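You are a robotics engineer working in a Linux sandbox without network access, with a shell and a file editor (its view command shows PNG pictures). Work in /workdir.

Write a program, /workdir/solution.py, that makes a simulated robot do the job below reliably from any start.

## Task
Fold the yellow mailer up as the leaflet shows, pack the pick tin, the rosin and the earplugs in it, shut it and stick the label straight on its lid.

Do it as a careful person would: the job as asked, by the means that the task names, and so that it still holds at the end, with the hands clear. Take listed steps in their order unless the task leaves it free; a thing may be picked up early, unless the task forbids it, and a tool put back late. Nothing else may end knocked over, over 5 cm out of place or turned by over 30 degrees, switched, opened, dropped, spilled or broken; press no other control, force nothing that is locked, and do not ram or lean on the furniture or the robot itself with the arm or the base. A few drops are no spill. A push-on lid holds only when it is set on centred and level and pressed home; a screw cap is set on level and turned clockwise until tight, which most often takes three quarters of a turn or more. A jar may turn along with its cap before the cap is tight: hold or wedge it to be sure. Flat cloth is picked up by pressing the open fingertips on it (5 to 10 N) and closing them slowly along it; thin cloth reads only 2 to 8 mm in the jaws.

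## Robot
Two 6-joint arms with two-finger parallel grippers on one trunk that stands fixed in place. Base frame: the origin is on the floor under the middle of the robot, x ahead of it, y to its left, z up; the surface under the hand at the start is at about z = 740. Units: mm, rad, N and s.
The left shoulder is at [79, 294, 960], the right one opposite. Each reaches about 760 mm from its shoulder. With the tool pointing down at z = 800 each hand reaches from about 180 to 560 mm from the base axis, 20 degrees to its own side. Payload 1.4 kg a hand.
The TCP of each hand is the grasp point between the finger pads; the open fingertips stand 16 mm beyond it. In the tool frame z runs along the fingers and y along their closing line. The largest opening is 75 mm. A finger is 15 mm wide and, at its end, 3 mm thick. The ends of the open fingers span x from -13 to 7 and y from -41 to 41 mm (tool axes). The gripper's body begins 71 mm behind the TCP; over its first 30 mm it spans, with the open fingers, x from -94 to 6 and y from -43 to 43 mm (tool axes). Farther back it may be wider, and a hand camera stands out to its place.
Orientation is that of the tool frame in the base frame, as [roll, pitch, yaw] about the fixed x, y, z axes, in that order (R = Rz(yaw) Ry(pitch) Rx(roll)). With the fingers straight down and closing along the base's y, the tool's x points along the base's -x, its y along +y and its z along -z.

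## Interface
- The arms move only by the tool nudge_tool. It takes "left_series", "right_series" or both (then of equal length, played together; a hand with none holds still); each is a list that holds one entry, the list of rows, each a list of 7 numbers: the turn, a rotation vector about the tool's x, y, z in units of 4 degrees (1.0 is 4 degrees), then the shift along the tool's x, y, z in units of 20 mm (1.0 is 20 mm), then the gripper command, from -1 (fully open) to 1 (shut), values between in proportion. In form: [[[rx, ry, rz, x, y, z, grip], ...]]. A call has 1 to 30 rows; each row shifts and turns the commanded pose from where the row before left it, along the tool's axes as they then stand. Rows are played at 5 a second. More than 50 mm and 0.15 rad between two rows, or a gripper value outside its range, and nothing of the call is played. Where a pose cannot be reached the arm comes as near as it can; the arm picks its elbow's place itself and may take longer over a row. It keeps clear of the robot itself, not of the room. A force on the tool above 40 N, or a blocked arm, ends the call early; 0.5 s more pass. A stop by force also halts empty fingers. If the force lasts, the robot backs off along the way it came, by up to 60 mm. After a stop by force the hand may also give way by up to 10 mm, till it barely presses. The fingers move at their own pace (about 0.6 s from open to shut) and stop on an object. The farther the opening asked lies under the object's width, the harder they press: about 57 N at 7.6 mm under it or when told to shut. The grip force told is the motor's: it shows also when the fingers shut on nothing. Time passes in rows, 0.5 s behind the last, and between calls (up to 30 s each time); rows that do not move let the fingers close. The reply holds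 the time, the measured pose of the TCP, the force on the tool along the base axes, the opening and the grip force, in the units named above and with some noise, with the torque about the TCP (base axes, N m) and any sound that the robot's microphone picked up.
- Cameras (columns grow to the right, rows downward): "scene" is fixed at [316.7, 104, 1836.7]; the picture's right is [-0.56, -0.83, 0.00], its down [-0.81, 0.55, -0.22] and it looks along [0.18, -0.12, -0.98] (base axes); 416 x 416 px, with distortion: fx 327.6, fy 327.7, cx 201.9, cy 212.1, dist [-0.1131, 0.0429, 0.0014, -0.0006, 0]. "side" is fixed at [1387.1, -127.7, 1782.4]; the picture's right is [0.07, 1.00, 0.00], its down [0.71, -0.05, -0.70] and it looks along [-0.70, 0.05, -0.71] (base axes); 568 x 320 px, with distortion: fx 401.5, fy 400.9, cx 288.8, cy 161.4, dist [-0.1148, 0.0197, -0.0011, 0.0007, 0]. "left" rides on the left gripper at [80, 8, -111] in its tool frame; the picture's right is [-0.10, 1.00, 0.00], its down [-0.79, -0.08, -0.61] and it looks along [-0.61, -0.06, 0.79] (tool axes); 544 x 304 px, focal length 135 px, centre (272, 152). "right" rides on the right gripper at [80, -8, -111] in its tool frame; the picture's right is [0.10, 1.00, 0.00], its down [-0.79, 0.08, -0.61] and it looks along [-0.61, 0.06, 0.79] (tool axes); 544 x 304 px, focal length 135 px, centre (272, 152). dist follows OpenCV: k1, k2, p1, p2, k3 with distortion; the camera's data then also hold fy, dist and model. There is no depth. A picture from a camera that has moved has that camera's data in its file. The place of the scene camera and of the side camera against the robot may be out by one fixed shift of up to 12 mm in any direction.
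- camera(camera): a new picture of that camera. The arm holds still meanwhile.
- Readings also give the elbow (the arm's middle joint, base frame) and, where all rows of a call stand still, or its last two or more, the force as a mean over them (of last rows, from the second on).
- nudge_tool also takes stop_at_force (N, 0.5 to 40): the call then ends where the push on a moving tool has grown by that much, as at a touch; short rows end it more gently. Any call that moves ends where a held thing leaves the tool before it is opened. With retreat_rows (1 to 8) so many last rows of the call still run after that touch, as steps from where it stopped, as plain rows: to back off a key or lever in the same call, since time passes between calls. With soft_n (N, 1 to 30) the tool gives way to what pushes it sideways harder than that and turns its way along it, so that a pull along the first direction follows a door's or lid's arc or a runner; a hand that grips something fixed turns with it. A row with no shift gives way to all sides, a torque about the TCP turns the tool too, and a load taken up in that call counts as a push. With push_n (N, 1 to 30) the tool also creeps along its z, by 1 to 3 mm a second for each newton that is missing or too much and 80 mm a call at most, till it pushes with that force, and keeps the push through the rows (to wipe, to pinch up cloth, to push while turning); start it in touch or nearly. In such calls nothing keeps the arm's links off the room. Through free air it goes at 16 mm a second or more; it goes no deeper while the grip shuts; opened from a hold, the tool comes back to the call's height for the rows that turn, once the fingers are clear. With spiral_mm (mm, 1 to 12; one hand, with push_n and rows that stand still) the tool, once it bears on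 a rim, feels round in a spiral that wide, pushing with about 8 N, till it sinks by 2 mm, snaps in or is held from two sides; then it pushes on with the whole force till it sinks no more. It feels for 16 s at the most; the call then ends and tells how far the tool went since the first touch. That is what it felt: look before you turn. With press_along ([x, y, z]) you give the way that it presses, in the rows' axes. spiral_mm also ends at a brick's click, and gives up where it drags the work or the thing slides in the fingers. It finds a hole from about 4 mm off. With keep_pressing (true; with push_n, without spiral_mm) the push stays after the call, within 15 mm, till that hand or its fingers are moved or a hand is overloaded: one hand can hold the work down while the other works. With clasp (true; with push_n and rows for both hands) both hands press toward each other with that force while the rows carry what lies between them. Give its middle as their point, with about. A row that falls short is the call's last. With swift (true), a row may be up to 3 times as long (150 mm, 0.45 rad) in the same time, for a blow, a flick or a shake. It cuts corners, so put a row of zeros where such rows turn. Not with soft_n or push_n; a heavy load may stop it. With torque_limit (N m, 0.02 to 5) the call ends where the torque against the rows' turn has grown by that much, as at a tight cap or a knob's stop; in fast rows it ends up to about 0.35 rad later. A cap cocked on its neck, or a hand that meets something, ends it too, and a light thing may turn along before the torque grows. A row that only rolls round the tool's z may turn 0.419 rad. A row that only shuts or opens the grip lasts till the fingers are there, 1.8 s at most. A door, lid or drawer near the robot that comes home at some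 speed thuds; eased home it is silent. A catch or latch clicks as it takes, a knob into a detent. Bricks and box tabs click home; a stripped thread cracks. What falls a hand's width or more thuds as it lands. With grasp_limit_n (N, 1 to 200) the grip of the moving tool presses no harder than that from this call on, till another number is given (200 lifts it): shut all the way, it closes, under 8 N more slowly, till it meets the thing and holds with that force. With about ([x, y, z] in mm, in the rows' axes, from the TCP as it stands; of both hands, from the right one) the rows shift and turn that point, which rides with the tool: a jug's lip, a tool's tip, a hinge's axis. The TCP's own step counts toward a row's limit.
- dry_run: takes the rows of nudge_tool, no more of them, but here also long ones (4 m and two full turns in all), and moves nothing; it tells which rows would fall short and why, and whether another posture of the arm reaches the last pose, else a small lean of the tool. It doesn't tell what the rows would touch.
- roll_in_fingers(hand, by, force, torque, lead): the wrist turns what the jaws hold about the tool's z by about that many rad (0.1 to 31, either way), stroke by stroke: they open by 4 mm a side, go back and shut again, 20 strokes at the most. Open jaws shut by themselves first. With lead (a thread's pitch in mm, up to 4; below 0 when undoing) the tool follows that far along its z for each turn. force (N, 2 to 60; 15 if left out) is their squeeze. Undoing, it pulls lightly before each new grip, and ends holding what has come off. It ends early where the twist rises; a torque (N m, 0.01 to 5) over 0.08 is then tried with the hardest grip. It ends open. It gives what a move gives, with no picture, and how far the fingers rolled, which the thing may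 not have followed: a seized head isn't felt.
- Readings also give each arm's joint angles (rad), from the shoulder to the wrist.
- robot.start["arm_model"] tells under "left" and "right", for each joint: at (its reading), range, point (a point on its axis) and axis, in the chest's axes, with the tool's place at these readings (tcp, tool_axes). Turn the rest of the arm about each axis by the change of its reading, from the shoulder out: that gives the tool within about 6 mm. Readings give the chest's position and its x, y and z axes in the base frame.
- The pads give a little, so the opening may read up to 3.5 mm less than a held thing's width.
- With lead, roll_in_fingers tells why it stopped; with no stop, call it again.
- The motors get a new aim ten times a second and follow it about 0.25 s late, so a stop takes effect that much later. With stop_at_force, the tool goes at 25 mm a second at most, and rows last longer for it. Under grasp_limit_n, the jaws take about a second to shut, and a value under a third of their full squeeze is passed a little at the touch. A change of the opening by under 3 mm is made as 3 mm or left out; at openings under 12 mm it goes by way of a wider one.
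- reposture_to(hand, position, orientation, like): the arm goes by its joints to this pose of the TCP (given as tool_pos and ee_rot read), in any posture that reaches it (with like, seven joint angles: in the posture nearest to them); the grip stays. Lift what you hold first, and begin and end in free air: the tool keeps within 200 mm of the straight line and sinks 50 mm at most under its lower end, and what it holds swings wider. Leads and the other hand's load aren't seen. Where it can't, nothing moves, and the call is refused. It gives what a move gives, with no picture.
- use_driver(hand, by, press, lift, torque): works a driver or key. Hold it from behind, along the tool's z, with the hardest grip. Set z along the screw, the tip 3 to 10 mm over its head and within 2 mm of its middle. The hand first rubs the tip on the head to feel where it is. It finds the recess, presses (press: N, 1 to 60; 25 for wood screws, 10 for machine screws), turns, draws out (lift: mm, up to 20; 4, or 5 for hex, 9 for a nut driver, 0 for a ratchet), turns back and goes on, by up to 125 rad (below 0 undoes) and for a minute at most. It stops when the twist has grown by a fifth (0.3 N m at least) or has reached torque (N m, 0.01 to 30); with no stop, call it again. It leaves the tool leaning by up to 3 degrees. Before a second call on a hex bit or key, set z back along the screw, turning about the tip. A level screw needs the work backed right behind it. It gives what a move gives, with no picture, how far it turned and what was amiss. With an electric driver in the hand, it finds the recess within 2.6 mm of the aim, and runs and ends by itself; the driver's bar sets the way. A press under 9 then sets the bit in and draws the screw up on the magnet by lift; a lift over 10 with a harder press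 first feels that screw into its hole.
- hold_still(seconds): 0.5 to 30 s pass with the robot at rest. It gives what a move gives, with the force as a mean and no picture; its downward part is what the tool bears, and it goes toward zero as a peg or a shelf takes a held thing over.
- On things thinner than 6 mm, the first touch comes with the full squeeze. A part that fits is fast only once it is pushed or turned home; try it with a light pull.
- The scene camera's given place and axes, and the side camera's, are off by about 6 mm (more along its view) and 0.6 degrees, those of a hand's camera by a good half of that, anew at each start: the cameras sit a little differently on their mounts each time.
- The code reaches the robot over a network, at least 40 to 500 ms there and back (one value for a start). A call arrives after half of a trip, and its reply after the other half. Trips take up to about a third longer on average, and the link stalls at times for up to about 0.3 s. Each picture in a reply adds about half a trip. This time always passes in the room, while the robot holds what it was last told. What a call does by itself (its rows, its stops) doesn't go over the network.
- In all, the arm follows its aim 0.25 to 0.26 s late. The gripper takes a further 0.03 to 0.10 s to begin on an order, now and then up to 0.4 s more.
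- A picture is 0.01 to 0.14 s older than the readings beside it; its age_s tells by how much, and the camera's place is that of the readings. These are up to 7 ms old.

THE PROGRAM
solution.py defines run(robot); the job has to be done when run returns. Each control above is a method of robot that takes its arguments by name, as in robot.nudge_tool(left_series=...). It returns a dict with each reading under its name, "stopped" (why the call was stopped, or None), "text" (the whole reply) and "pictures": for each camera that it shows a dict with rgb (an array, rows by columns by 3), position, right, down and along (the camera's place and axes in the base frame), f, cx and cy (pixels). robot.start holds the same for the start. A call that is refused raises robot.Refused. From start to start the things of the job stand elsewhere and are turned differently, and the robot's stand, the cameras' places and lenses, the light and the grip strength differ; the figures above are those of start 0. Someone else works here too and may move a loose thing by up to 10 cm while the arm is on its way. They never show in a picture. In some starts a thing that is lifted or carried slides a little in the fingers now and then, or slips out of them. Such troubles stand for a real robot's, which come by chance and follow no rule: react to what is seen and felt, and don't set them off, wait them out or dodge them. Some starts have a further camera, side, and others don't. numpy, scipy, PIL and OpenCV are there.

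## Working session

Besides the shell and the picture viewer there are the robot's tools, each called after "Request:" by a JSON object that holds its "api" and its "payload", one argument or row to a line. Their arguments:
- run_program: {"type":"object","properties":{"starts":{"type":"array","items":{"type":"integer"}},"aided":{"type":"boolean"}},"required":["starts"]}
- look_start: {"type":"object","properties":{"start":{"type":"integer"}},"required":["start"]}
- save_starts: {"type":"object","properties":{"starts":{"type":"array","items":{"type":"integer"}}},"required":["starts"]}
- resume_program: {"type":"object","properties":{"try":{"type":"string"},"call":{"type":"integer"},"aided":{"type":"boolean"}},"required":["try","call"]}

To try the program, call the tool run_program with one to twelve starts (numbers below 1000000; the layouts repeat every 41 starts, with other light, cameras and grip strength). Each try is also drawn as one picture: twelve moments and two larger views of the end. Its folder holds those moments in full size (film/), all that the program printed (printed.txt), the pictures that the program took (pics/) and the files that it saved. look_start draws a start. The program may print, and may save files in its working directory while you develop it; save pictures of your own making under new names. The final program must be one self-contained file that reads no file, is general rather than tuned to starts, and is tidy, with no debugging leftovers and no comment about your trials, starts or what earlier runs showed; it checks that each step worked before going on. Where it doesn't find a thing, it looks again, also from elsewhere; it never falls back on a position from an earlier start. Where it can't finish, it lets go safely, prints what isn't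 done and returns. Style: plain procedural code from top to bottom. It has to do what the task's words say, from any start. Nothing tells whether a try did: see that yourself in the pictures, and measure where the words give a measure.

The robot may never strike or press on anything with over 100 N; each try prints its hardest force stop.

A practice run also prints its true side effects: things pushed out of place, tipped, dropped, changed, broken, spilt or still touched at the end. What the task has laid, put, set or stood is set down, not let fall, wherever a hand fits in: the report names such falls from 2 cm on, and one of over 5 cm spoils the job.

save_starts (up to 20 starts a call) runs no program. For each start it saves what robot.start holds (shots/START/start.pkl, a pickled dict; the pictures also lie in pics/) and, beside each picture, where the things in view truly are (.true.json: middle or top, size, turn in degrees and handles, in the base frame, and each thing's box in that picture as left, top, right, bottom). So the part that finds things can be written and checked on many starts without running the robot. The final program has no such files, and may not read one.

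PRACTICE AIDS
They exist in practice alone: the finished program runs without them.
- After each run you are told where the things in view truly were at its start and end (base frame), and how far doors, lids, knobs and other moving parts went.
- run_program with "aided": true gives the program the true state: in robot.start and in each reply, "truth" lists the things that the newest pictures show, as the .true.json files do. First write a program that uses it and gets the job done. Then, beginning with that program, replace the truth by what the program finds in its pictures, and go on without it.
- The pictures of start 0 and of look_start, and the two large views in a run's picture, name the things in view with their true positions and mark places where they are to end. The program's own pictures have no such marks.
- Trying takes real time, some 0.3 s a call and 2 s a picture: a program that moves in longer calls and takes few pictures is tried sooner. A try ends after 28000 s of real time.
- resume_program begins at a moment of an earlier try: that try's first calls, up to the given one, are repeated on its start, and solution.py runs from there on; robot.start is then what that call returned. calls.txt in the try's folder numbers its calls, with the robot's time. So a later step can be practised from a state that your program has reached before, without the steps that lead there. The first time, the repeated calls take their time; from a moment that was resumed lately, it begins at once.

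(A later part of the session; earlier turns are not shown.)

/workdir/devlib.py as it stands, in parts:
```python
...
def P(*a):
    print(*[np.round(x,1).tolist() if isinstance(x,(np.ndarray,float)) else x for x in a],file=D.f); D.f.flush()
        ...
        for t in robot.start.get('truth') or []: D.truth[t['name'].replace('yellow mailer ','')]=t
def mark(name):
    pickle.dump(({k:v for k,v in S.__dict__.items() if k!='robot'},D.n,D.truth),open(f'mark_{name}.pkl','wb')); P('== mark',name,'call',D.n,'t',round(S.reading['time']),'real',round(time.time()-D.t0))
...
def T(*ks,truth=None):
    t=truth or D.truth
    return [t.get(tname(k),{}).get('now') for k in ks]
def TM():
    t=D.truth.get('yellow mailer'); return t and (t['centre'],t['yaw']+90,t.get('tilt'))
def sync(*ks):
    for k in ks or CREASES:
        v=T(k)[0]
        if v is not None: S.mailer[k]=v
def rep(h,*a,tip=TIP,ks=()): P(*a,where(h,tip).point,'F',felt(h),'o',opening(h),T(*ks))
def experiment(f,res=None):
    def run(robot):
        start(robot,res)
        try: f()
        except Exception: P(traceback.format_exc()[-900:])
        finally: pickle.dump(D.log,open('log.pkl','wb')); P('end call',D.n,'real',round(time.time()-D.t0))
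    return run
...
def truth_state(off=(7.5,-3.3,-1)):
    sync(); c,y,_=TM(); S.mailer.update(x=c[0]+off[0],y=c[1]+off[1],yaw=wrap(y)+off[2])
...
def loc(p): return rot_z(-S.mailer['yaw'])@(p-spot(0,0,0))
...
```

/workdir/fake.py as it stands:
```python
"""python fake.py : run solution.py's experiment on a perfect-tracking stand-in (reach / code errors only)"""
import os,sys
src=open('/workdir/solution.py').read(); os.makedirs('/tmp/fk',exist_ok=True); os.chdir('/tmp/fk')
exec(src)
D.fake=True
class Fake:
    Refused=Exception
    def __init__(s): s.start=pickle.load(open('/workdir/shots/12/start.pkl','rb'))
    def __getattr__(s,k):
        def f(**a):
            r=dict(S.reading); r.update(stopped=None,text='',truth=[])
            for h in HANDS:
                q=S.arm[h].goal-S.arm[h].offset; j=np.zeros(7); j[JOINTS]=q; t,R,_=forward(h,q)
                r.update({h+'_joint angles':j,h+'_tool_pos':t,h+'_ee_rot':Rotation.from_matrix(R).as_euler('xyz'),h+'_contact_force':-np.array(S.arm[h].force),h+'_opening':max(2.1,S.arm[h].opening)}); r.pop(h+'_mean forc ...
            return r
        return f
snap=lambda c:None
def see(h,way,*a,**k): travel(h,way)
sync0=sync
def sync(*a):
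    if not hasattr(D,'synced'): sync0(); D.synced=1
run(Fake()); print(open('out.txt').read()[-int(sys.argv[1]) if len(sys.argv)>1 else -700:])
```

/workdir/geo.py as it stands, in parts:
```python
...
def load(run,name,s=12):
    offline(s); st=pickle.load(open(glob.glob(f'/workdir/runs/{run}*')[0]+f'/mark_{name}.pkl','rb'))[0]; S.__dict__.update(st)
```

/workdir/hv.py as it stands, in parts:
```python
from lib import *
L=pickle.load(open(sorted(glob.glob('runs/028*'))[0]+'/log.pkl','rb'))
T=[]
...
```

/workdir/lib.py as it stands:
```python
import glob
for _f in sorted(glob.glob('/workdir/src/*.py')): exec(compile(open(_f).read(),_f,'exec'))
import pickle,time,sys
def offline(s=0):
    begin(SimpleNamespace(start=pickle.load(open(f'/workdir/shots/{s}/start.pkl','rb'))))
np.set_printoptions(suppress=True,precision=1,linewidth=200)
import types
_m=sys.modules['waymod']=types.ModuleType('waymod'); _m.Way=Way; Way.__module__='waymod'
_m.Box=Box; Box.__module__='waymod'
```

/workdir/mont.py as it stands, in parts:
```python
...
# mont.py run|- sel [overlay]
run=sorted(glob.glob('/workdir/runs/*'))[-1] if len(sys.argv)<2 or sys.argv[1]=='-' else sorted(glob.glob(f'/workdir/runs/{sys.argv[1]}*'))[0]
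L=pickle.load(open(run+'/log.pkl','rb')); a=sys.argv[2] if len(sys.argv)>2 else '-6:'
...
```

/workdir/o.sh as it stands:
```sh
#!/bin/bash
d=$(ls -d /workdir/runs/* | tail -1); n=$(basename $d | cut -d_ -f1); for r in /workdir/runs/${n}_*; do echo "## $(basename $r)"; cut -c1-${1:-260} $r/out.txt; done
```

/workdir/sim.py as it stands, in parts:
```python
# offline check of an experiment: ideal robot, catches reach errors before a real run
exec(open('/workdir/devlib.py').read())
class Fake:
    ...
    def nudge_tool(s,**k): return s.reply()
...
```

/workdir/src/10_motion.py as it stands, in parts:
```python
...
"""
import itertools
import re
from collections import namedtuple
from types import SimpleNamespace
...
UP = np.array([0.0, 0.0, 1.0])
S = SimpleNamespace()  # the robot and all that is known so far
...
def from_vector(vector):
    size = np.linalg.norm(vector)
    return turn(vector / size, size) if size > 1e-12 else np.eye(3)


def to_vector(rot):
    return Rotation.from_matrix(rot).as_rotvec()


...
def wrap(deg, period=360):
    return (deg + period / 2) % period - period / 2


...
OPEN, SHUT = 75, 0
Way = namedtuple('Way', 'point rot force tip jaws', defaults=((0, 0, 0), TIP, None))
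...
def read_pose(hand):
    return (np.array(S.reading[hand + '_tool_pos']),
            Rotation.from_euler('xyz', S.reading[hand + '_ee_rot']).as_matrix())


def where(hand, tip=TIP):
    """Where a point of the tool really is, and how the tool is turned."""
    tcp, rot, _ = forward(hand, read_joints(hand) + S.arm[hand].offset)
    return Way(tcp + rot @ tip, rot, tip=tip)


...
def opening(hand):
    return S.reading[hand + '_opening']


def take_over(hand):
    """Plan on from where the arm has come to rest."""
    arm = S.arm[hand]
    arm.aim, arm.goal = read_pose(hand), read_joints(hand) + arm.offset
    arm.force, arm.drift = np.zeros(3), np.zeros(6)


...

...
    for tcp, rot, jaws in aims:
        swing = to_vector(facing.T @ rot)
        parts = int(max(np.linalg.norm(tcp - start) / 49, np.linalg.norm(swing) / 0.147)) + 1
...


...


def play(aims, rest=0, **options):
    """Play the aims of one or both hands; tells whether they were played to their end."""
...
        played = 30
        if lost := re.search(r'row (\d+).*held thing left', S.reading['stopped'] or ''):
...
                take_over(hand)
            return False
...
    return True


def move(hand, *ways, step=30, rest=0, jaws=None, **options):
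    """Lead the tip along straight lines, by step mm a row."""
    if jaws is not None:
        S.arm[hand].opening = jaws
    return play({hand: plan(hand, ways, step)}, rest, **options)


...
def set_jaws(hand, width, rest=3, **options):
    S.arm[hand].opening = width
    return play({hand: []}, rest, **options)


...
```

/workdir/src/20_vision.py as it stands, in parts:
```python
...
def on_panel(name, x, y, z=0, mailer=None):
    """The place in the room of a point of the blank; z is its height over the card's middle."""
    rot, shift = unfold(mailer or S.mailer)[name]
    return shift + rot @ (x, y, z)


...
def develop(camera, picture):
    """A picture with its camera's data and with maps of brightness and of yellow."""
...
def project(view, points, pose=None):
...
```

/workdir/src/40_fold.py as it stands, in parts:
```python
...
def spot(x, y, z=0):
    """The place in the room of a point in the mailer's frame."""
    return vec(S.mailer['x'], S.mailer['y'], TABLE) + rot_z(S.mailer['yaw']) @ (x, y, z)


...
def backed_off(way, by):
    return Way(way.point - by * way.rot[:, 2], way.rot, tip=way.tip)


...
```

Request:
{"api": "resume_program", "payload": {
  "try": "044_start12",
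  "call": 306,
  "aided": true
}}

```text
start 12: the program ran to its end; ended at 691 s after 26 calls; force stops 0; side effects: none; picture: runs/045_start12/film.png
truly, at the start (base frame, mm): yellow mailer middle [334.0, 1.0, 741.0], turned -89.0 degrees; pick tin middle [260.0, 361.0, 748.0], turned -108.0 degrees; yellow mailer inside top [338.0, 1.0, 743.0], turned -89.0 degrees; rosin middle [469.0, 374.0, 748.0], turned -80.0 degrees; earplugs middle [374.0, 350.0, 748.0], turned -97.0 degrees; label middle [342.0, -362.0, 815.0], turned -102.0 degrees; yellow mailer left inner wall middle [330.0, 221.0, 741.0], turned to 0.0 degrees (shut 90.0, open 0.0); yellow mailer left wall top middle [330.0, 181.0, 741.0], turned to 0.0 degrees (shut 90.0, open 0.0); yellow mailer front wall middle [238.0, -1.0, 741.0], turned to 0.0 degrees (shut 90.0, open 0.0); yellow mailer right front ear middle [241.0, -128.0, 741.0], turned to -0.0 degrees (shut 90.0, open 0.0); yellow mailer left outer wall middle [331.0, 141.0, 741.0], turned to -0.0 degrees (shut 90.0, open 0.0); yellow mailer right outer wall middle [336.0, -140.0, 741.0], turned to -0.0 degrees (shut 90.0, open 0.0); yellow mailer left back ear middle [426.0, 129.0, 741.0], turned to 0.0 degrees (shut 90.0, open 0.0); yellow mailer right wall top middle [337.0, -180.0, 741.0], turned to 0.0 degrees (shut 90.0, open 0.0); yellow mailer back wall middle [430.0, 2.0, 741.0], turned to -0.0 degrees (shut 90.0, open 0.0); yellow mailer left front ear middle [237.0, 125.0, 741.0], turned to -0.0 degrees (shut 90.0, open 0.0)
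truly, at the end (base frame, mm): yellow mailer middle [404.0, 14.0, 741.0], turned -92.0 degrees; pick tin middle [260.0, 361.0, 748.0], turned -108.0 degrees; yellow mailer inside top [408.0, 14.0, 743.0], turned -92.0 degrees; rosin middle [469.0, 374.0, 748.0], turned -80.0 degrees; earplugs middle [374.0, 350.0, 748.0], turned -97.0 degrees; label middle [340.0, -365.0, 815.0], turned -100.0 degrees; yellow mailer right front ear middle [363.0, -93.0, 779.0], turned to 73.1 degrees (shut 90.0, open 0.0); yellow mailer right back ear middle [439.0, -89.0, 781.0], turned to 85.6 degrees (shut 90.0, open 0.0); yellow mailer left inner wall middle [407.0, 129.0, 818.0], turned to 75.5 degrees (shut 90.0, open 0.0); yellow mailer right outer wall middle [399.0, -127.0, 742.0], turned to 0.3 degrees (shut 90.0, open 0.0); yellow mailer front wall middle [341.0, 16.0, 778.0], turned to 84.7 degrees (shut 90.0, open 0.0); yellow mailer left front ear middle [371.0, 115.0, 779.0], turned to 89.5 degrees (shut 90.0, open 0.0); yellow mailer back wall middle [468.0, 12.0, 778.0], turned to 81.1 degrees (shut 90.0, open 0.0); yellow mailer left outer wall middle [407.0, 140.0, 771.0], turned to 51.5 degrees (shut 90.0, open 0.0); yellow mailer right wall top middle [398.0, -167.0, 742.0], turned to -0.0 degrees (shut 90.0, open 0.0); yellow mailer left back ear middle [445.0, 115.0, 781.0], turned to 84.7 degrees (shut 90.0, open 0.0)
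truly, parts that move: yellow mailer left inner wall turns from 90 (shut) to 0 (open) degrees: 0 at the start, 0 to 133.2 on the way, 75.5 at the end; yellow mailer left wall top turns from 90 (shut) to 0 (open) degrees: 0 at the start, 0 to 59.7 on the way, 33.9 at the end; yellow mailer front wall turns from 90 (shut) to 0 (open) degrees: 0 at the start, 0 to 84.7 on the way, 84.7 at the end; yellow mailer right front ear turns from 90 (shut) to 0 (open) degrees: -0 at the start, -0 to 90 on the way, 73.1 at the end; yellow mailer left outer wall turns from 90 (shut) to 0 (open) degrees: -0 at the start, -0 to 90.4 on the way, 51.5 at the end; yellow mailer right outer wall turns from 90 (shut) to 0 (open) degrees: -0 at the start, -0 to 0.3 on the way, 0.3 at the end; yellow mailer left back ear turns from 90 (shut) to 0 (open) degrees: 0 at the start, 0 to 90 on the way, 84.7 at the end; yellow mailer right wall top turns from 90 (shut) to 0 (open) degrees: 0 at the start, 0 to 0 on the way, -0 at the end
```

```bash
cd /workdir; ./o.sh; python mont.py - -12:
```

```text
## 045_start12
C135 [-23.6, 98.3, 50.9] [400.3, 73.0, 790.2] F [-1.8, 0.6, 3.0] o 42.2 [90.3, 10.9, 133.2, 84.7, 81.0, 89.9, 89.9]
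  ! 309 stopped in row 7 (left hand): the held thing left the tool; the commanded pose is now the measured one []
C165 [-21.2, 92.9, 42.6] [402.8, 76.4, 782.8] F [-0.8, -3.1, 5.0] o 24.2 [90.3, 26.3, 128.4, 84.7, 81.1, 90.0, 89.9]
  ! 311 stopped in row 4 (left hand): the held thing left the tool; the commanded pose is now the measured one []
deep [-18.0, 94.7, 30.8] [407.1, 91.5, 770.8] F [-1.0, 0.3, 0.9] o 21.6 [90.3, 38.3, 125.2, 84.7, 81.2, 90.2, 89.9]
== mark deep call 312 t 665 real 119
shut 6 3.9 [407.1, 92.3, 770.7] F [0.1, 0.1, 0.1] o 14.3 [90.3, 49.6, 122.7, 84.7, 81.3, 90.0, 89.9]
shut 12 32.2 [407.1, 92.8, 770.7] F [0.1, 0.0, 0.0] o 8.4 [90.4, 58.3, 121.3, 84.7, 81.4, 89.9, 90.0]
shut 20 32.0 [407.1, 92.9, 770.7] F [0.0, 0.1, 0.1] o 8.4 [90.4, 58.4, 121.1, 84.7, 81.5, 89.9, 90.0]
shut 35 31.9 [407.2, 93.0, 770.7] F [-0.1, -0.1, 0.0] o 8.4 [90.4, 58.6, 121.0, 84.7, 81.5, 89.9, 90.0]
shut 200 31.5 [407.2, 93.0, 770.7] F [0.1, -0.1, 0.2] o 8.4 [90.4, 58.7, 120.9, 84.7, 81.6, 89.9, 90.0]
down10 [-18.8, 98.1, 29.7] [406.6, 94.9, 769.7] F [-0.6, -0.3, 19.5] o 8.4 [90.3, 59.2, 120.4, 84.7, 81.6, 89.9, 90.0]
down20 [-23.0, 100.0, 25.5] [402.5, 97.0, 765.5] F [-2.3, -0.5, 26.4] o 8.4 [90.3, 59.5, 120.1, 84.7, 81.6, 89.9, 90.0]
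rel [-16.9, 97.6, 30.6] [408.5, 94.2, 770.6] F [-2.1, -2.0, 10.7] o 8.4 [90.3, 59.7, 119.9, 84.7, 81.7, 89.9, 90.0]
open [406.0, 99.1, 759.7] F [-0.3, -0.9, 2.4] o 40.5 [89.4, 47.7, 112.3, 84.7, 81.7, 89.6, 89.4]
[51.5, 33.9, 75.5, 84.7, 81.1, 89.5, 84.7]
== mark rolled call 332 t 690 real 182
end call 332 real 182
```

```bash
cd /workdir
python - <<'E'
import re
s=open('src/10_motion.py').read()
a=s.index('def rows_to'); b=s.index('def move(')
new='''def in_steps(hand, aims):
    """These aims, with more in between where a row cannot go that far."""
    steps, (start, facing) = [], S.arm[hand].aim
    for tcp, rot, jaws in aims:
        swing = to_vector(facing.T @ rot)
        parts = int(max(np.linalg.norm(tcp - start) / 49, np.linalg.norm(swing) / 0.147)) + 1
        steps += [(start + share * (tcp - start), facing @ from_vector(share * swing), jaws)
                  for share in np.arange(1, parts + 1) / parts]
        start, facing = tcp, rot
    return steps


def row_to(hand, tcp, rot, jaws):
    (start, facing), S.arm[hand].aim = S.arm[hand].aim, (tcp, rot)
    return [*(np.degrees(to_vector(facing.T @ rot)) / 4).tolist(), *(facing.T @ (tcp - start) / 20).tolist(),
            float(1 - 2 * jaws / OPEN)]


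def play(aims, rest=0, **options):
    """Play the aims of one or both hands; tells whether they were played to their end."""
    while any(aims.values()) or rest:
        aims = {hand: in_steps(hand, aims[hand]) for hand in aims}
        count, rest = max(map(len, aims.values())) + rest, 0
        for hand, steps in aims.items():
            steps += (steps[-1:] or [(*S.arm[hand].aim, S.arm[hand].opening)]) * (count - len(steps))
        S.reading = S.robot.nudge_tool(**options, **{hand + '_series': [[row_to(hand, *aim) for aim in steps[:30]]]
                                                     for hand, steps in aims.items()})
        played = 30
        if lost := re.search(r'row (\\d+).*held thing left', S.reading['stopped'] or ''):
            played = int(lost[1])
            for hand in aims:
                S.arm[hand].aim = read_pose(hand)
        elif S.reading['stopped'] or 'out of reach' in S.reading['text']:
            for hand in aims:
                take_over(hand)
            return False
        aims = {hand: steps[played:] for hand, steps in aims.items()}
    return True


'''
s=s[:a]+new+s[b:]
s=s.replace('import itertools\n','import itertools\nimport re\n')
open('src/10_motion.py','w').write(s)
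E
grep -n "left the tool" -B1 -A3 runs/045*/calls.txt | head -20
cat > solution.py <<'E'
exec(open('/workdir/devlib.py').read())
def exp():
    h='left'; o='right'; truth_state(); ks=(h+' outer',h+' rim',h+' inner','front','back',h+' front ear',h+' back ear')
    def go(W,t): move(h,*W,step=6,rest=2); snap(h); rep(h,t,loc(where(h).point),tip=W[-1].tip,ks=ks); P('   ',TM())
    R=facing(h,0,32,0)
    go([Way(spot(-5,97,30),R,jaws=22)],'tilt')
    go([Way(spot(-5,97,30),R,jaws=12)],'close')
    for z in (22,16,10):
        go([Way(spot(-5,98,z),R)],f'z{z}')
    for f in (8,16,24):
        go([Way(spot(-5,98,10),R,-f*UP)],f'down{f}')
    go([Way(spot(-5,98,20),R)],'rel')
    w=where(h); set_jaws(h,40,rest=3); snap(h); rep(h,'open',ks=ks); take_over(h); move(h,backed_off(w,90),step=15); snap(h); P(T(*ks))
    mark('rolled')
run=experiment(exp,('045','deep'))
E
python fake.py 300
```

```text
[-0.0, -0.0, -0.0] o 12 [90.3, 38.3, 125.2, 84.7, 81.2, 90.2, 89.9]
    ([411.0, 0.0, 741.0], -4.0, 0)
open [422.1, 94.8, 760.0] F [-0.0, -0.0, -0.0] o 40 [90.3, 38.3, 125.2, 84.7, 81.2, 90.2, 89.9]
[90.3, 38.3, 125.2, 84.7, 81.2, 90.2, 89.9]
== mark rolled call 323 t 665 real 0
end call 323 real 0
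```

Request:
{"api": "resume_program", "payload": {
  "try": "045_start12",
  "call": 312,
  "aided": true
}}

```text
start 12: the program ran to its end; ended at 688 s after 23 calls; force stops 0; side effects: none; picture: runs/046_start12/film.png
truly, at the start (base frame, mm): yellow mailer middle [334.0, 1.0, 741.0], turned -89.0 degrees; pick tin middle [260.0, 361.0, 748.0], turned -108.0 degrees; yellow mailer inside top [338.0, 1.0, 743.0], turned -89.0 degrees; rosin middle [469.0, 374.0, 748.0], turned -80.0 degrees; earplugs middle [374.0, 350.0, 748.0], turned -97.0 degrees; label middle [342.0, -362.0, 815.0], turned -102.0 degrees; yellow mailer left inner wall middle [330.0, 221.0, 741.0], turned to 0.0 degrees (shut 90.0, open 0.0); yellow mailer left wall top middle [330.0, 181.0, 741.0], turned to 0.0 degrees (shut 90.0, open 0.0); yellow mailer front wall middle [238.0, -1.0, 741.0], turned to 0.0 degrees (shut 90.0, open 0.0); yellow mailer right front ear middle [241.0, -128.0, 741.0], turned to -0.0 degrees (shut 90.0, open 0.0); yellow mailer left outer wall middle [331.0, 141.0, 741.0], turned to -0.0 degrees (shut 90.0, open 0.0); yellow mailer right outer wall middle [336.0, -140.0, 741.0], turned to -0.0 degrees (shut 90.0, open 0.0); yellow mailer left back ear middle [426.0, 129.0, 741.0], turned to 0.0 degrees (shut 90.0, open 0.0); yellow mailer right wall top middle [337.0, -180.0, 741.0], turned to 0.0 degrees (shut 90.0, open 0.0); yellow mailer back wall middle [430.0, 2.0, 741.0], turned to -0.0 degrees (shut 90.0, open 0.0); yellow mailer left front ear middle [237.0, 125.0, 741.0], turned to -0.0 degrees (shut 90.0, open 0.0)
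truly, at the end (base frame, mm): yellow mailer middle [408.0, -7.0, 741.0], turned -86.0 degrees; pick tin middle [260.0, 361.0, 748.0], turned -108.0 degrees; yellow mailer inside top [412.0, -7.0, 743.0], turned -86.0 degrees; rosin middle [469.0, 374.0, 748.0], turned -80.0 degrees; earplugs middle [374.0, 350.0, 748.0], turned -97.0 degrees; label middle [340.0, -365.0, 815.0], turned -100.0 degrees; yellow mailer left inner wall middle [401.0, 109.0, 819.0], turned to 75.6 degrees (shut 90.0, open 0.0); yellow mailer front wall middle [346.0, -11.0, 778.0], turned to 84.6 degrees (shut 90.0, open 0.0); yellow mailer right front ear middle [378.0, -117.0, 779.0], turned to 73.1 degrees (shut 90.0, open 0.0); yellow mailer left front ear middle [366.0, 91.0, 779.0], turned to 89.5 degrees (shut 90.0, open 0.0); yellow mailer right back ear middle [453.0, -106.0, 781.0], turned to 85.6 degrees (shut 90.0, open 0.0); yellow mailer back wall middle [473.0, -3.0, 778.0], turned to 81.3 degrees (shut 90.0, open 0.0); yellow mailer left outer wall middle [400.0, 119.0, 771.0], turned to 51.5 degrees (shut 90.0, open 0.0); yellow mailer right outer wall middle [417.0, -147.0, 742.0], turned to 0.3 degrees (shut 90.0, open 0.0); yellow mailer left back ear middle [440.0, 98.0, 781.0], turned to 84.7 degrees (shut 90.0, open 0.0); yellow mailer left lid wing middle [486.0, 117.0, 870.0], turned to -12.4 degrees (shut 90.0, open 0.0)
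truly, parts that move: yellow mailer left inner wall turns from 90 (shut) to 0 (open) degrees: 0 at the start, 0 to 133.2 on the way, 75.6 at the end; yellow mailer left wall top turns from 90 (shut) to 0 (open) degrees: 0 at the start, 0 to 57 on the way, 32.6 at the end; yellow mailer front wall turns from 90 (shut) to 0 (open) degrees: 0 at the start, 0 to 84.7 on the way, 84.6 at the end; yellow mailer right front ear turns from 90 (shut) to 0 (open) degrees: -0 at the start, -0 to 90 on the way, 73.1 at the end; yellow mailer left outer wall turns from 90 (shut) to 0 (open) degrees: -0 at the start, -0 to 90.3 on the way, 51.5 at the end; yellow mailer right outer wall turns from 90 (shut) to 0 (open) degrees: -0 at the start, -0 to 1.5 on the way, 0.3 at the end; yellow mailer left back ear turns from 90 (shut) to 0 (open) degrees: 0 at the start, 0 to 90 on the way, 84.7 at the end; yellow mailer right wall top turns from 90 (shut) to 0 (open) degrees: 0 at the start, 0 to 0 on the way, -0 at the end
```

```bash
cd /workdir; ./o.sh; python mont.py - -12:
```

```text
## 046_start12
tilt [-7.8, 97.0, 29.3] [419.1, 94.0, 769.3] F [1.4, -1.2, 0.1] o 21.4 [90.3, 40.3, 124.4, 84.7, 81.2, 90.1, 89.9]
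    ([419.0, 3.0, 741.0], -5.0, 0)
close [-7.5, 98.9, 29.2] [419.6, 95.9, 769.2] F [1.5, -0.8, -0.2] o 12.4 [90.3, 53.0, 122.1, 84.7, 81.3, 90.0, 89.9]
    ([420.0, 1.0, 742.0], -5.0, 0)
  ! 317 stopped in row 3 (left hand): the held thing left the tool; the commanded pose is now the measured one []
z22 [-3.1, 98.9, 26.2] [424.0, 95.5, 766.2] F [-2.4, 1.5, 4.0] o 11.9 [90.3, 55.5, 121.0, 84.7, 81.3, 90.0, 89.9]
    ([423.0, -1.0, 741.0], -5.0, 0)
z16 [-2.7, 100.0, 19.1] [424.6, 96.6, 759.1] F [-0.9, 0.7, 4.3] o 11.9 [90.3, 56.2, 120.6, 84.7, 81.4, 90.0, 89.9]
    ([423.0, 0.0, 741.0], -5.0, 0)
z10 [-1.0, 101.1, 14.1] [426.3, 97.5, 754.1] F [-1.0, 0.4, 4.3] o 11.9 [90.3, 56.7, 120.4, 84.7, 81.4, 90.0, 90.0]
    ([424.0, 1.0, 741.0], -5.0, 0)
down8 [-3.5, 100.5, 10.0] [423.8, 97.2, 750.0] F [0.7, 0.8, 11.1] o 11.9 [90.3, 57.0, 120.3, 84.7, 81.4, 90.0, 90.0]
    ([423.0, 2.0, 742.0], -5.0, 0)
down16 [-7.9, 103.4, 7.5] [419.7, 100.4, 747.5] F [1.4, -0.0, 18.9] o 11.8 [90.3, 57.0, 120.1, 84.7, 81.5, 90.0, 90.0]
    ([423.0, 2.0, 742.0], -5.0, 0)
down24 [-11.8, 105.4, 2.6] [416.0, 102.7, 742.6] F [2.0, 0.6, 24.6] o 11.8 [90.3, 57.0, 120.0, 84.7, 81.5, 90.0, 90.0]
    ([423.0, 2.0, 742.0], -5.0, 0)
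rel [-10.6, 103.4, 15.4] [417.0, 100.6, 755.4] F [1.4, 0.1, -3.5] o 11.8 [90.3, 57.0, 119.8, 84.7, 81.5, 90.0, 89.9]
    ([418.0, 7.0, 744.0], -4.0, 2)
open [416.6, 99.4, 755.7] F [0.6, -0.3, -1.8] o 39.8 [89.4, 46.1, 112.9, 84.7, 81.5, 89.7, 89.4]
[51.5, 32.6, 75.6, 84.6, 81.3, 89.5, 84.7]
== mark rolled call 335 t 688 real 76
end call 335 real 76
```

View /workdir/v/m.png

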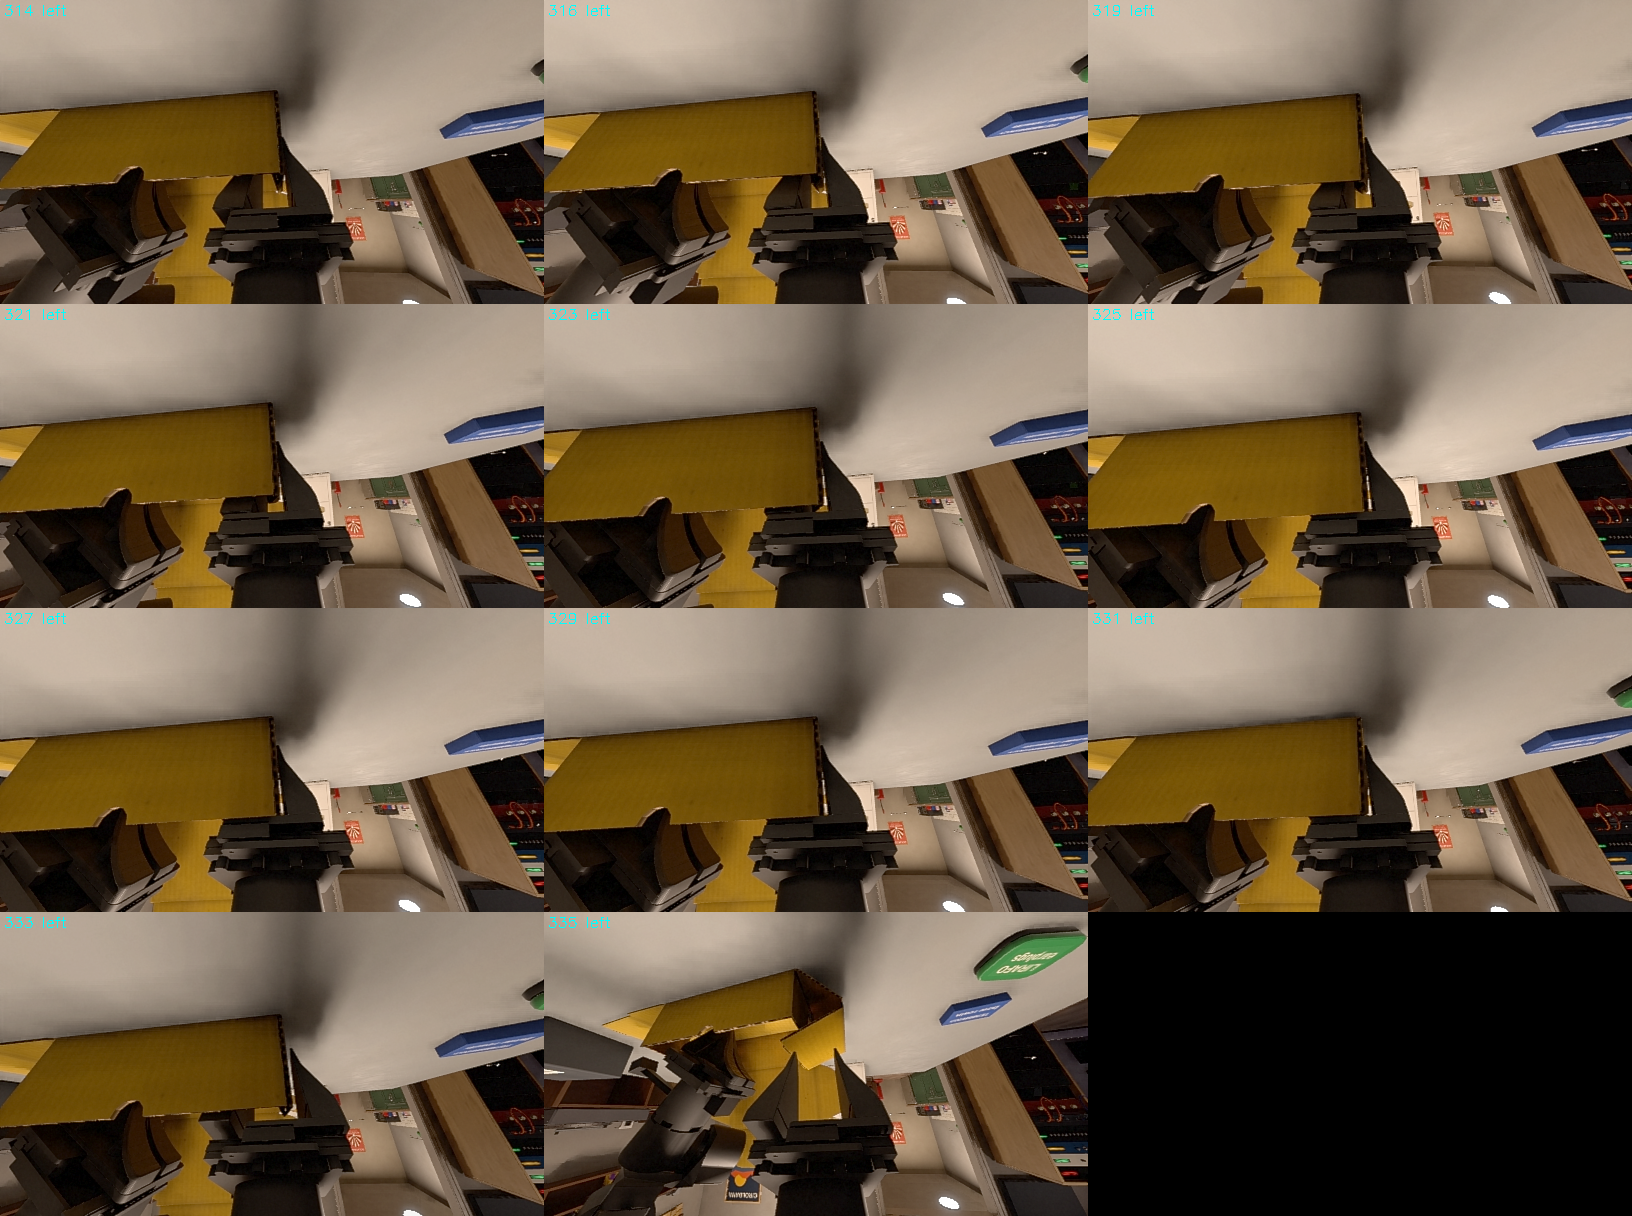

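```bash
cd /workdir
cat > solution.py <<'E'
exec(open('/workdir/devlib.py').read())
def exp():
    h='left'; o='right'; truth_state(); ks=(h+' outer',h+' rim',h+' inner','front','back',h+' front ear',h+' back ear')
    def go(W,t): move(h,*W,step=6,rest=2); snap(h); rep(h,t,loc(where(h).point),tip=W[-1].tip,ks=ks); P('   ',TM())
    R=facing(h,0,47,0)
    go([Way(spot(20,97,38),R,jaws=22)],'tilt')
    go([Way(spot(20,97,38),R,jaws=13)],'close')
    for z in (30,24):
        go([Way(spot(20,98,z),R)],f'z{z}')
    rail=vec(6,0,-71); p=where(h,rail).point; P(loc(p))
    for f in (8,16,24,32):
        go([Way(p,R,-f*UP,rail)],f'down{f}')
    go([Way(p+3*UP,R,tip=rail)],'rel')
    w=where(h); set_jaws(h,40,rest=3); snap(h); rep(h,'open',ks=ks); take_over(h); move(h,w._replace(point=w.point+80*UP),step=15); snap(h); P(T(*ks))
    mark('rolled')
run=experiment(exp,('045','deep'))
E
python fake.py 300
```

```text
[-0.0, -0.0, -0.0] o 13 [90.3, 38.3, 125.2, 84.7, 81.2, 90.2, 89.9]
    ([411.0, 0.0, 741.0], -4.0, 0)
open [447.0, 92.6, 767.0] F [-0.0, -0.0, -0.0] o 40 [90.3, 38.3, 125.2, 84.7, 81.2, 90.2, 89.9]
[90.3, 38.3, 125.2, 84.7, 81.2, 90.2, 89.9]
== mark rolled call 323 t 665 real 0
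end call 323 real 0
```

Request:
{"api": "resume_program", "payload": {
  "try": "045_start12",
  "call": 312,
  "aided": true
}}

```text
start 12: the program ran to its end; ended at 689 s after 22 calls; force stops 0; side effects: none; picture: runs/047_start12/film.png
truly, at the start (base frame, mm): yellow mailer middle [334.0, 1.0, 741.0], turned -89.0 degrees; pick tin middle [260.0, 361.0, 748.0], turned -108.0 degrees; yellow mailer inside top [338.0, 1.0, 743.0], turned -89.0 degrees; rosin middle [469.0, 374.0, 748.0], turned -80.0 degrees; earplugs middle [374.0, 350.0, 748.0], turned -97.0 degrees; label middle [342.0, -362.0, 815.0], turned -102.0 degrees; yellow mailer left inner wall middle [330.0, 221.0, 741.0], turned to 0.0 degrees (shut 90.0, open 0.0); yellow mailer left wall top middle [330.0, 181.0, 741.0], turned to 0.0 degrees (shut 90.0, open 0.0); yellow mailer front wall middle [238.0, -1.0, 741.0], turned to 0.0 degrees (shut 90.0, open 0.0); yellow mailer right front ear middle [241.0, -128.0, 741.0], turned to -0.0 degrees (shut 90.0, open 0.0); yellow mailer left outer wall middle [331.0, 141.0, 741.0], turned to -0.0 degrees (shut 90.0, open 0.0); yellow mailer right outer wall middle [336.0, -140.0, 741.0], turned to -0.0 degrees (shut 90.0, open 0.0); yellow mailer left back ear middle [426.0, 129.0, 741.0], turned to 0.0 degrees (shut 90.0, open 0.0); yellow mailer right wall top middle [337.0, -180.0, 741.0], turned to 0.0 degrees (shut 90.0, open 0.0); yellow mailer back wall middle [430.0, 2.0, 741.0], turned to -0.0 degrees (shut 90.0, open 0.0); yellow mailer left front ear middle [237.0, 125.0, 741.0], turned to -0.0 degrees (shut 90.0, open 0.0)
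truly, at the end (base frame, mm): yellow mailer middle [435.0, -11.0, 741.0], turned -96.0 degrees; pick tin middle [260.0, 361.0, 748.0], turned -108.0 degrees; yellow mailer inside top [439.0, -11.0, 743.0], turned -96.0 degrees; rosin middle [469.0, 374.0, 748.0], turned -80.0 degrees; earplugs middle [374.0, 350.0, 748.0], turned -97.0 degrees; label middle [340.0, -365.0, 815.0], turned -100.0 degrees; yellow mailer front wall middle [371.0, -4.0, 778.0], turned to 82.6 degrees (shut 90.0, open 0.0); yellow mailer left inner wall middle [447.0, 105.0, 819.0], turned to 75.6 degrees (shut 90.0, open 0.0); yellow mailer right front ear middle [387.0, -109.0, 780.0], turned to 83.0 degrees (shut 90.0, open 0.0); yellow mailer left wall top middle [450.0, 138.0, 803.0], turned to 32.7 degrees (shut 90.0, open 0.0); yellow mailer left front ear middle [408.0, 93.0, 780.0], turned to 89.5 degrees (shut 90.0, open 0.0); yellow mailer right back ear middle [463.0, -116.0, 781.0], turned to 85.6 degrees (shut 90.0, open 0.0); yellow mailer left lid wing middle [533.0, 99.0, 870.0], turned to -12.4 degrees (shut 90.0, open 0.0); yellow mailer left outer wall middle [448.0, 115.0, 771.0], turned to 51.4 degrees (shut 90.0, open 0.0); yellow mailer back wall middle [499.0, -17.0, 778.0], turned to 81.0 degrees (shut 90.0, open 0.0); yellow mailer right outer wall middle [420.0, -150.0, 742.0], turned to 0.5 degrees (shut 90.0, open 0.0)
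truly, parts that move: yellow mailer left inner wall turns from 90 (shut) to 0 (open) degrees: 0 at the start, 0 to 125.2 on the way, 75.6 at the end; yellow mailer left wall top turns from 90 (shut) to 0 (open) degrees: 0 at the start, 0 to 43.1 on the way, 32.7 at the end; yellow mailer front wall turns from 90 (shut) to 0 (open) degrees: 0 at the start, 0 to 84.7 on the way, 82.6 at the end; yellow mailer right front ear turns from 90 (shut) to 0 (open) degrees: -0 at the start, -0 to 90 on the way, 83 at the end; yellow mailer left outer wall turns from 90 (shut) to 0 (open) degrees: -0 at the start, -0 to 90.3 on the way, 51.4 at the end; yellow mailer right outer wall turns from 90 (shut) to 0 (open) degrees: -0 at the start, -0 to 1.2 on the way, 0.5 at the end; yellow mailer left back ear turns from 90 (shut) to 0 (open) degrees: 0 at the start, 0 to 90 on the way, 89.3 at the end; yellow mailer right wall top turns from 90 (shut) to 0 (open) degrees: 0 at the start, 0 to 0 on the way, 0 at the end
```

```bash
cd /workdir; ./o.sh; python mont.py - -12:
```

```text
## 047_start12
tilt [13.8, 98.7, 35.0] [440.8, 93.8, 775.0] F [-0.2, 0.3, 1.3] o 21.4 [90.3, 39.6, 124.4, 84.2, 81.2, 90.0, 89.9]
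    ([436.0, 2.0, 742.0], -8.0, 0)
  ! 315 stopped in row 3 (left hand): the held thing left the tool; the commanded pose is now the measured one []
close [13.5, 101.3, 34.9] [440.8, 96.4, 774.9] F [-0.1, 0.8, 1.7] o 12.8 [90.3, 39.6, 122.2, 84.0, 81.3, 90.0, 89.9]
    ([436.0, 1.0, 742.0], -8.0, 1)
z30 [17.5, 101.2, 35.3] [444.7, 96.0, 775.3] F [-2.6, 2.7, 7.9] o 12.4 [90.3, 39.6, 121.3, 83.9, 81.3, 90.0, 89.9]
    ([437.0, 0.0, 742.0], -8.0, 1)
z24 [23.8, 99.4, 35.9] [450.8, 93.6, 775.9] F [-3.2, 2.3, 9.6] o 12.3 [90.3, 39.6, 120.9, 83.9, 81.3, 90.0, 89.9]
    ([440.0, -3.0, 742.0], -10.0, 0)
[-43.8, 99.1, 87.8]
down8 [22.8, 100.4, 34.1] [384.1, 100.0, 827.9] F [-0.7, 0.3, 3.6] o 12.1 [90.3, 39.6, 120.5, 83.9, 81.4, 90.0, 89.9]
    ([439.0, -3.0, 741.0], -10.0, 0)
down16 [21.8, 101.5, 32.8] [383.6, 101.3, 827.2] F [0.6, -0.2, 9.7] o 12.0 [90.3, 39.6, 120.2, 83.8, 81.4, 90.0, 89.9]
    ([439.0, -3.0, 742.0], -9.0, 0)
down24 [19.5, 102.1, 30.3] [382.0, 101.8, 825.4] F [0.6, 0.3, 17.5] o 12.0 [90.3, 39.6, 120.1, 83.8, 81.4, 90.0, 89.9]
    ([439.0, -3.0, 742.0], -9.0, 0)
down32 [15.2, 104.9, 23.9] [378.7, 104.3, 819.8] F [0.9, 0.2, 23.8] o 12.2 [90.3, 39.6, 120.2, 83.7, 81.5, 90.0, 90.0]
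    ([439.0, -2.0, 743.0], -9.0, 1)
rel [18.9, 100.3, 31.0] [381.4, 100.4, 826.2] F [0.8, -0.5, -2.6] o 11.8 [90.3, 39.6, 119.6, 83.5, 81.5, 89.9, 89.9]
    ([437.0, 1.0, 746.0], -8.0, 3)
open [449.1, 93.5, 777.8] F [0.0, -0.4, -0.9] o 39.9 [88.8, 43.1, 107.7, 82.9, 81.3, 89.5, 89.3]
[51.4, 32.7, 75.6, 82.6, 81.0, 89.5, 89.3]
== mark rolled call 334 t 688 real 52
end call 334 real 52
```

View /workdir/v/m.png

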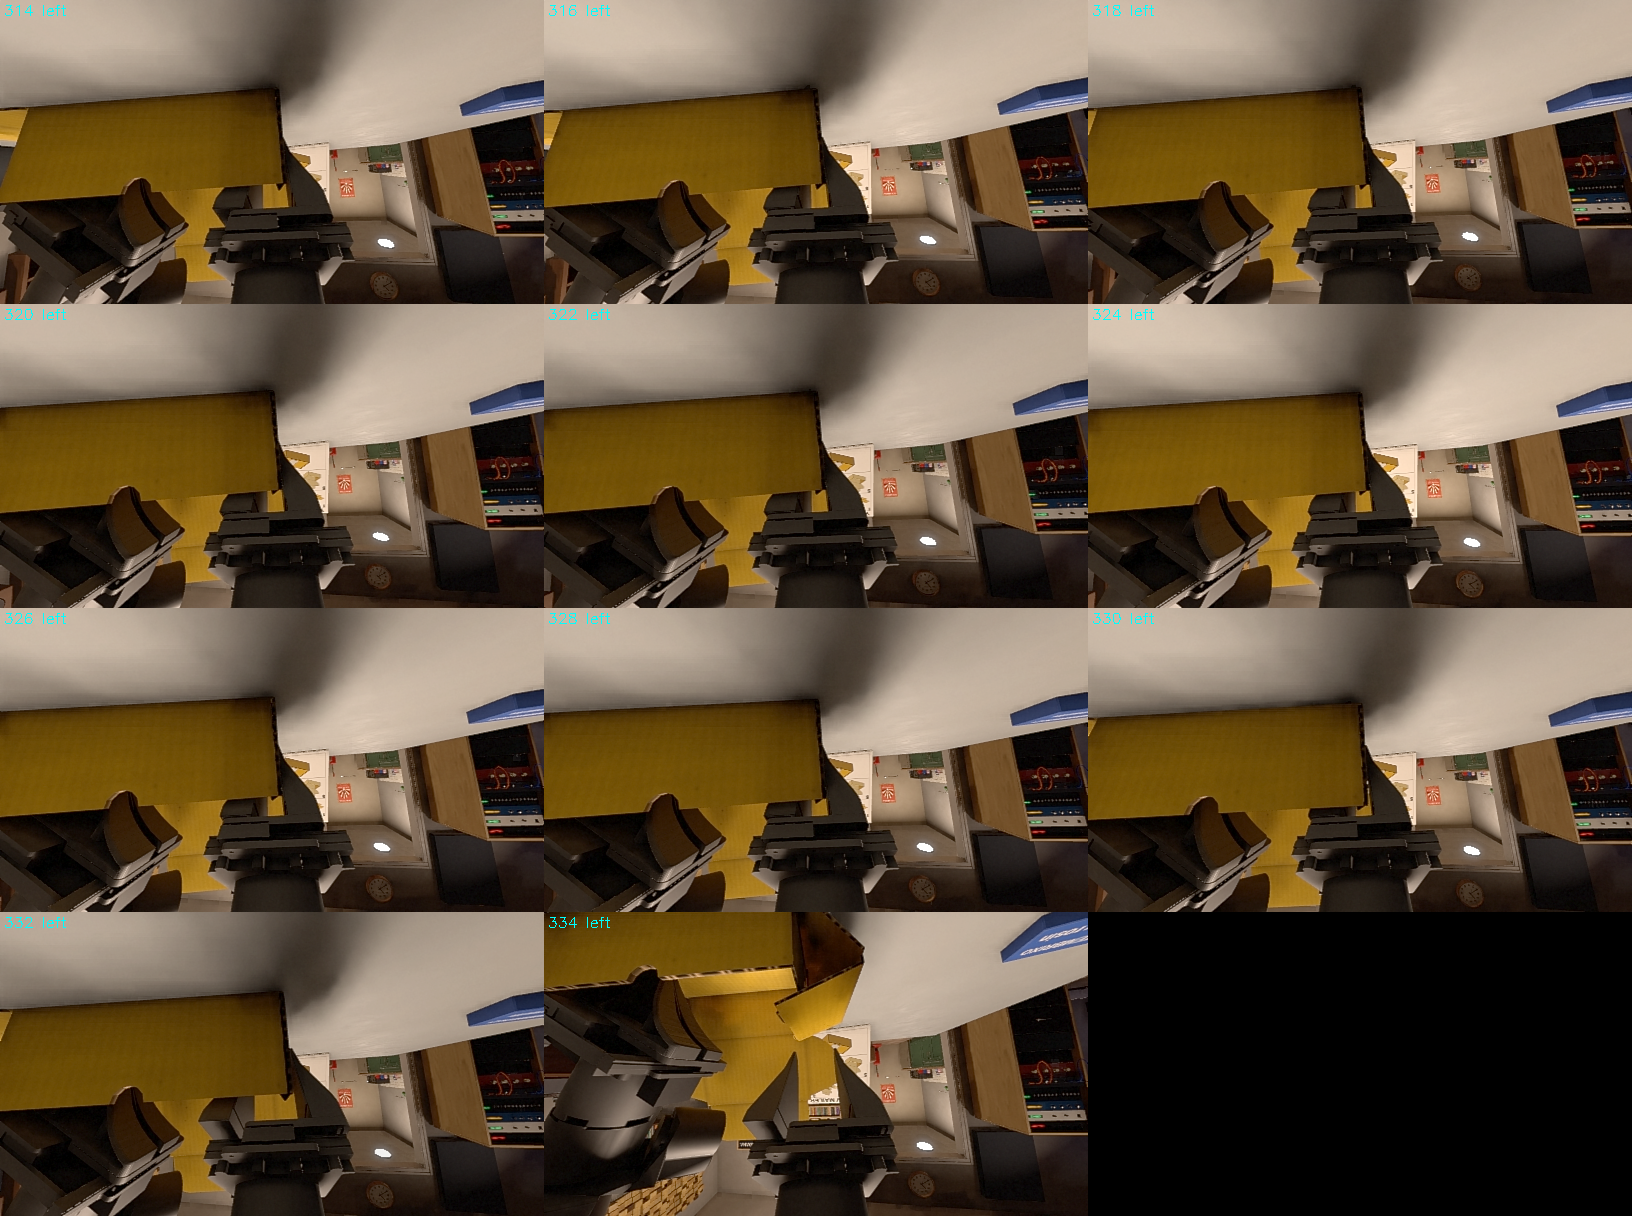

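```bash
cd /workdir; ls runs/047*/film; cat runs/047*/calls.txt | head -5
```

```text
00_665s.png
01_665s.png
02_665s.png
03_665s.png
04_665s.png
05_665s.png
06_689s.png
07_689s.png
08_689s.png
09_689s.png
10_689s.png
11_689s.png
1 3.9 s nudge_tool
2 4.1 s camera
3 7.2 s nudge_tool
4 7.4 s camera
5 10.2 s nudge_tool
```

```bash
cd /workdir; cat > ov.py <<'E'
from lib import *
# ov.py run n,n,.. : overlay of the TRUE mailer (all edges) on logged pictures, 2x
exec(open('devlib.py').read().split("def mark")[1].split("\n",2)[2].split("def rep")[0].replace("D.truth","TR"))
run=sorted(glob.glob('/workdir/runs/*'))[-1] if sys.argv[1]=='-' else sorted(glob.glob(f'/workdir/runs/{sys.argv[1]}*'))[0]
L=pickle.load(open(run+'/log.pkl','rb')); Ts=[]
for e in [e for e in L if str(e['n']) in sys.argv[2].split(',')]:
    S.reading=e['reading']; S.arm=e['arm']; S.mailer=dict(e['mailer']); TR=e['truth']; sync(); c,y,_=TM(); S.mailer.update(x=c[0]+7.5,y=c[1]-3.3,yaw=wrap(y)-1)
    v=develop(e['cam'],e['pic']); im=cv2.resize((255*(e['pic']['rgb']/255)**.6).astype('u1'),None,fx=3,fy=3,interpolation=cv2.INTER_CUBIC)
    for n,p in PANELS.items():
        W=np.array([on_panel(n,*q) for q in p.outline])
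        if ((W-v.place)@v.axes[:,2]>5).all(): cv2.polylines(im,[np.round(project(v,W)*3+1).astype(np.int32)],True,(0,0,255) if 'inner' in n else (255,0,0) if 'ear' in n else (0,160,0),1)
    if e['cam'] in HANDS:
        for s in (1,-1):
            u=project(v,where(e['cam'],TIP+(5,s*opening(e['cam'])/2,0)).point)*3+1; cv2.circle(im,tuple(np.round(u).astype(int)),3,(0,255,255),-1)
    Ts.append(im[150:800,450:1150] if len(sys.argv)<4 else im)
cv2.imwrite('/workdir/v/m.png',np.hstack(Ts)[...,::-1])
E
python ov.py - 316,328
```

```text
(no output)
```

View /workdir/v/m.png

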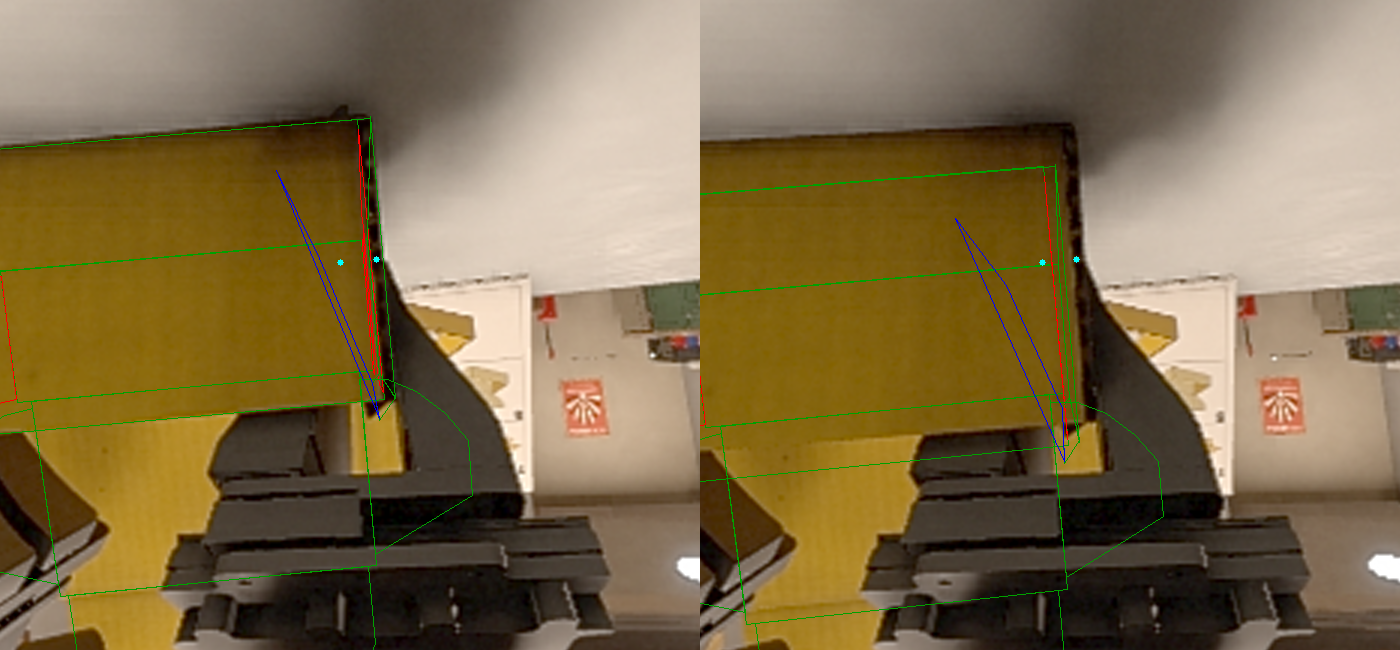

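```bash
cd /workdir; python ov.py 046 323,325
```

```text
(no output)
```

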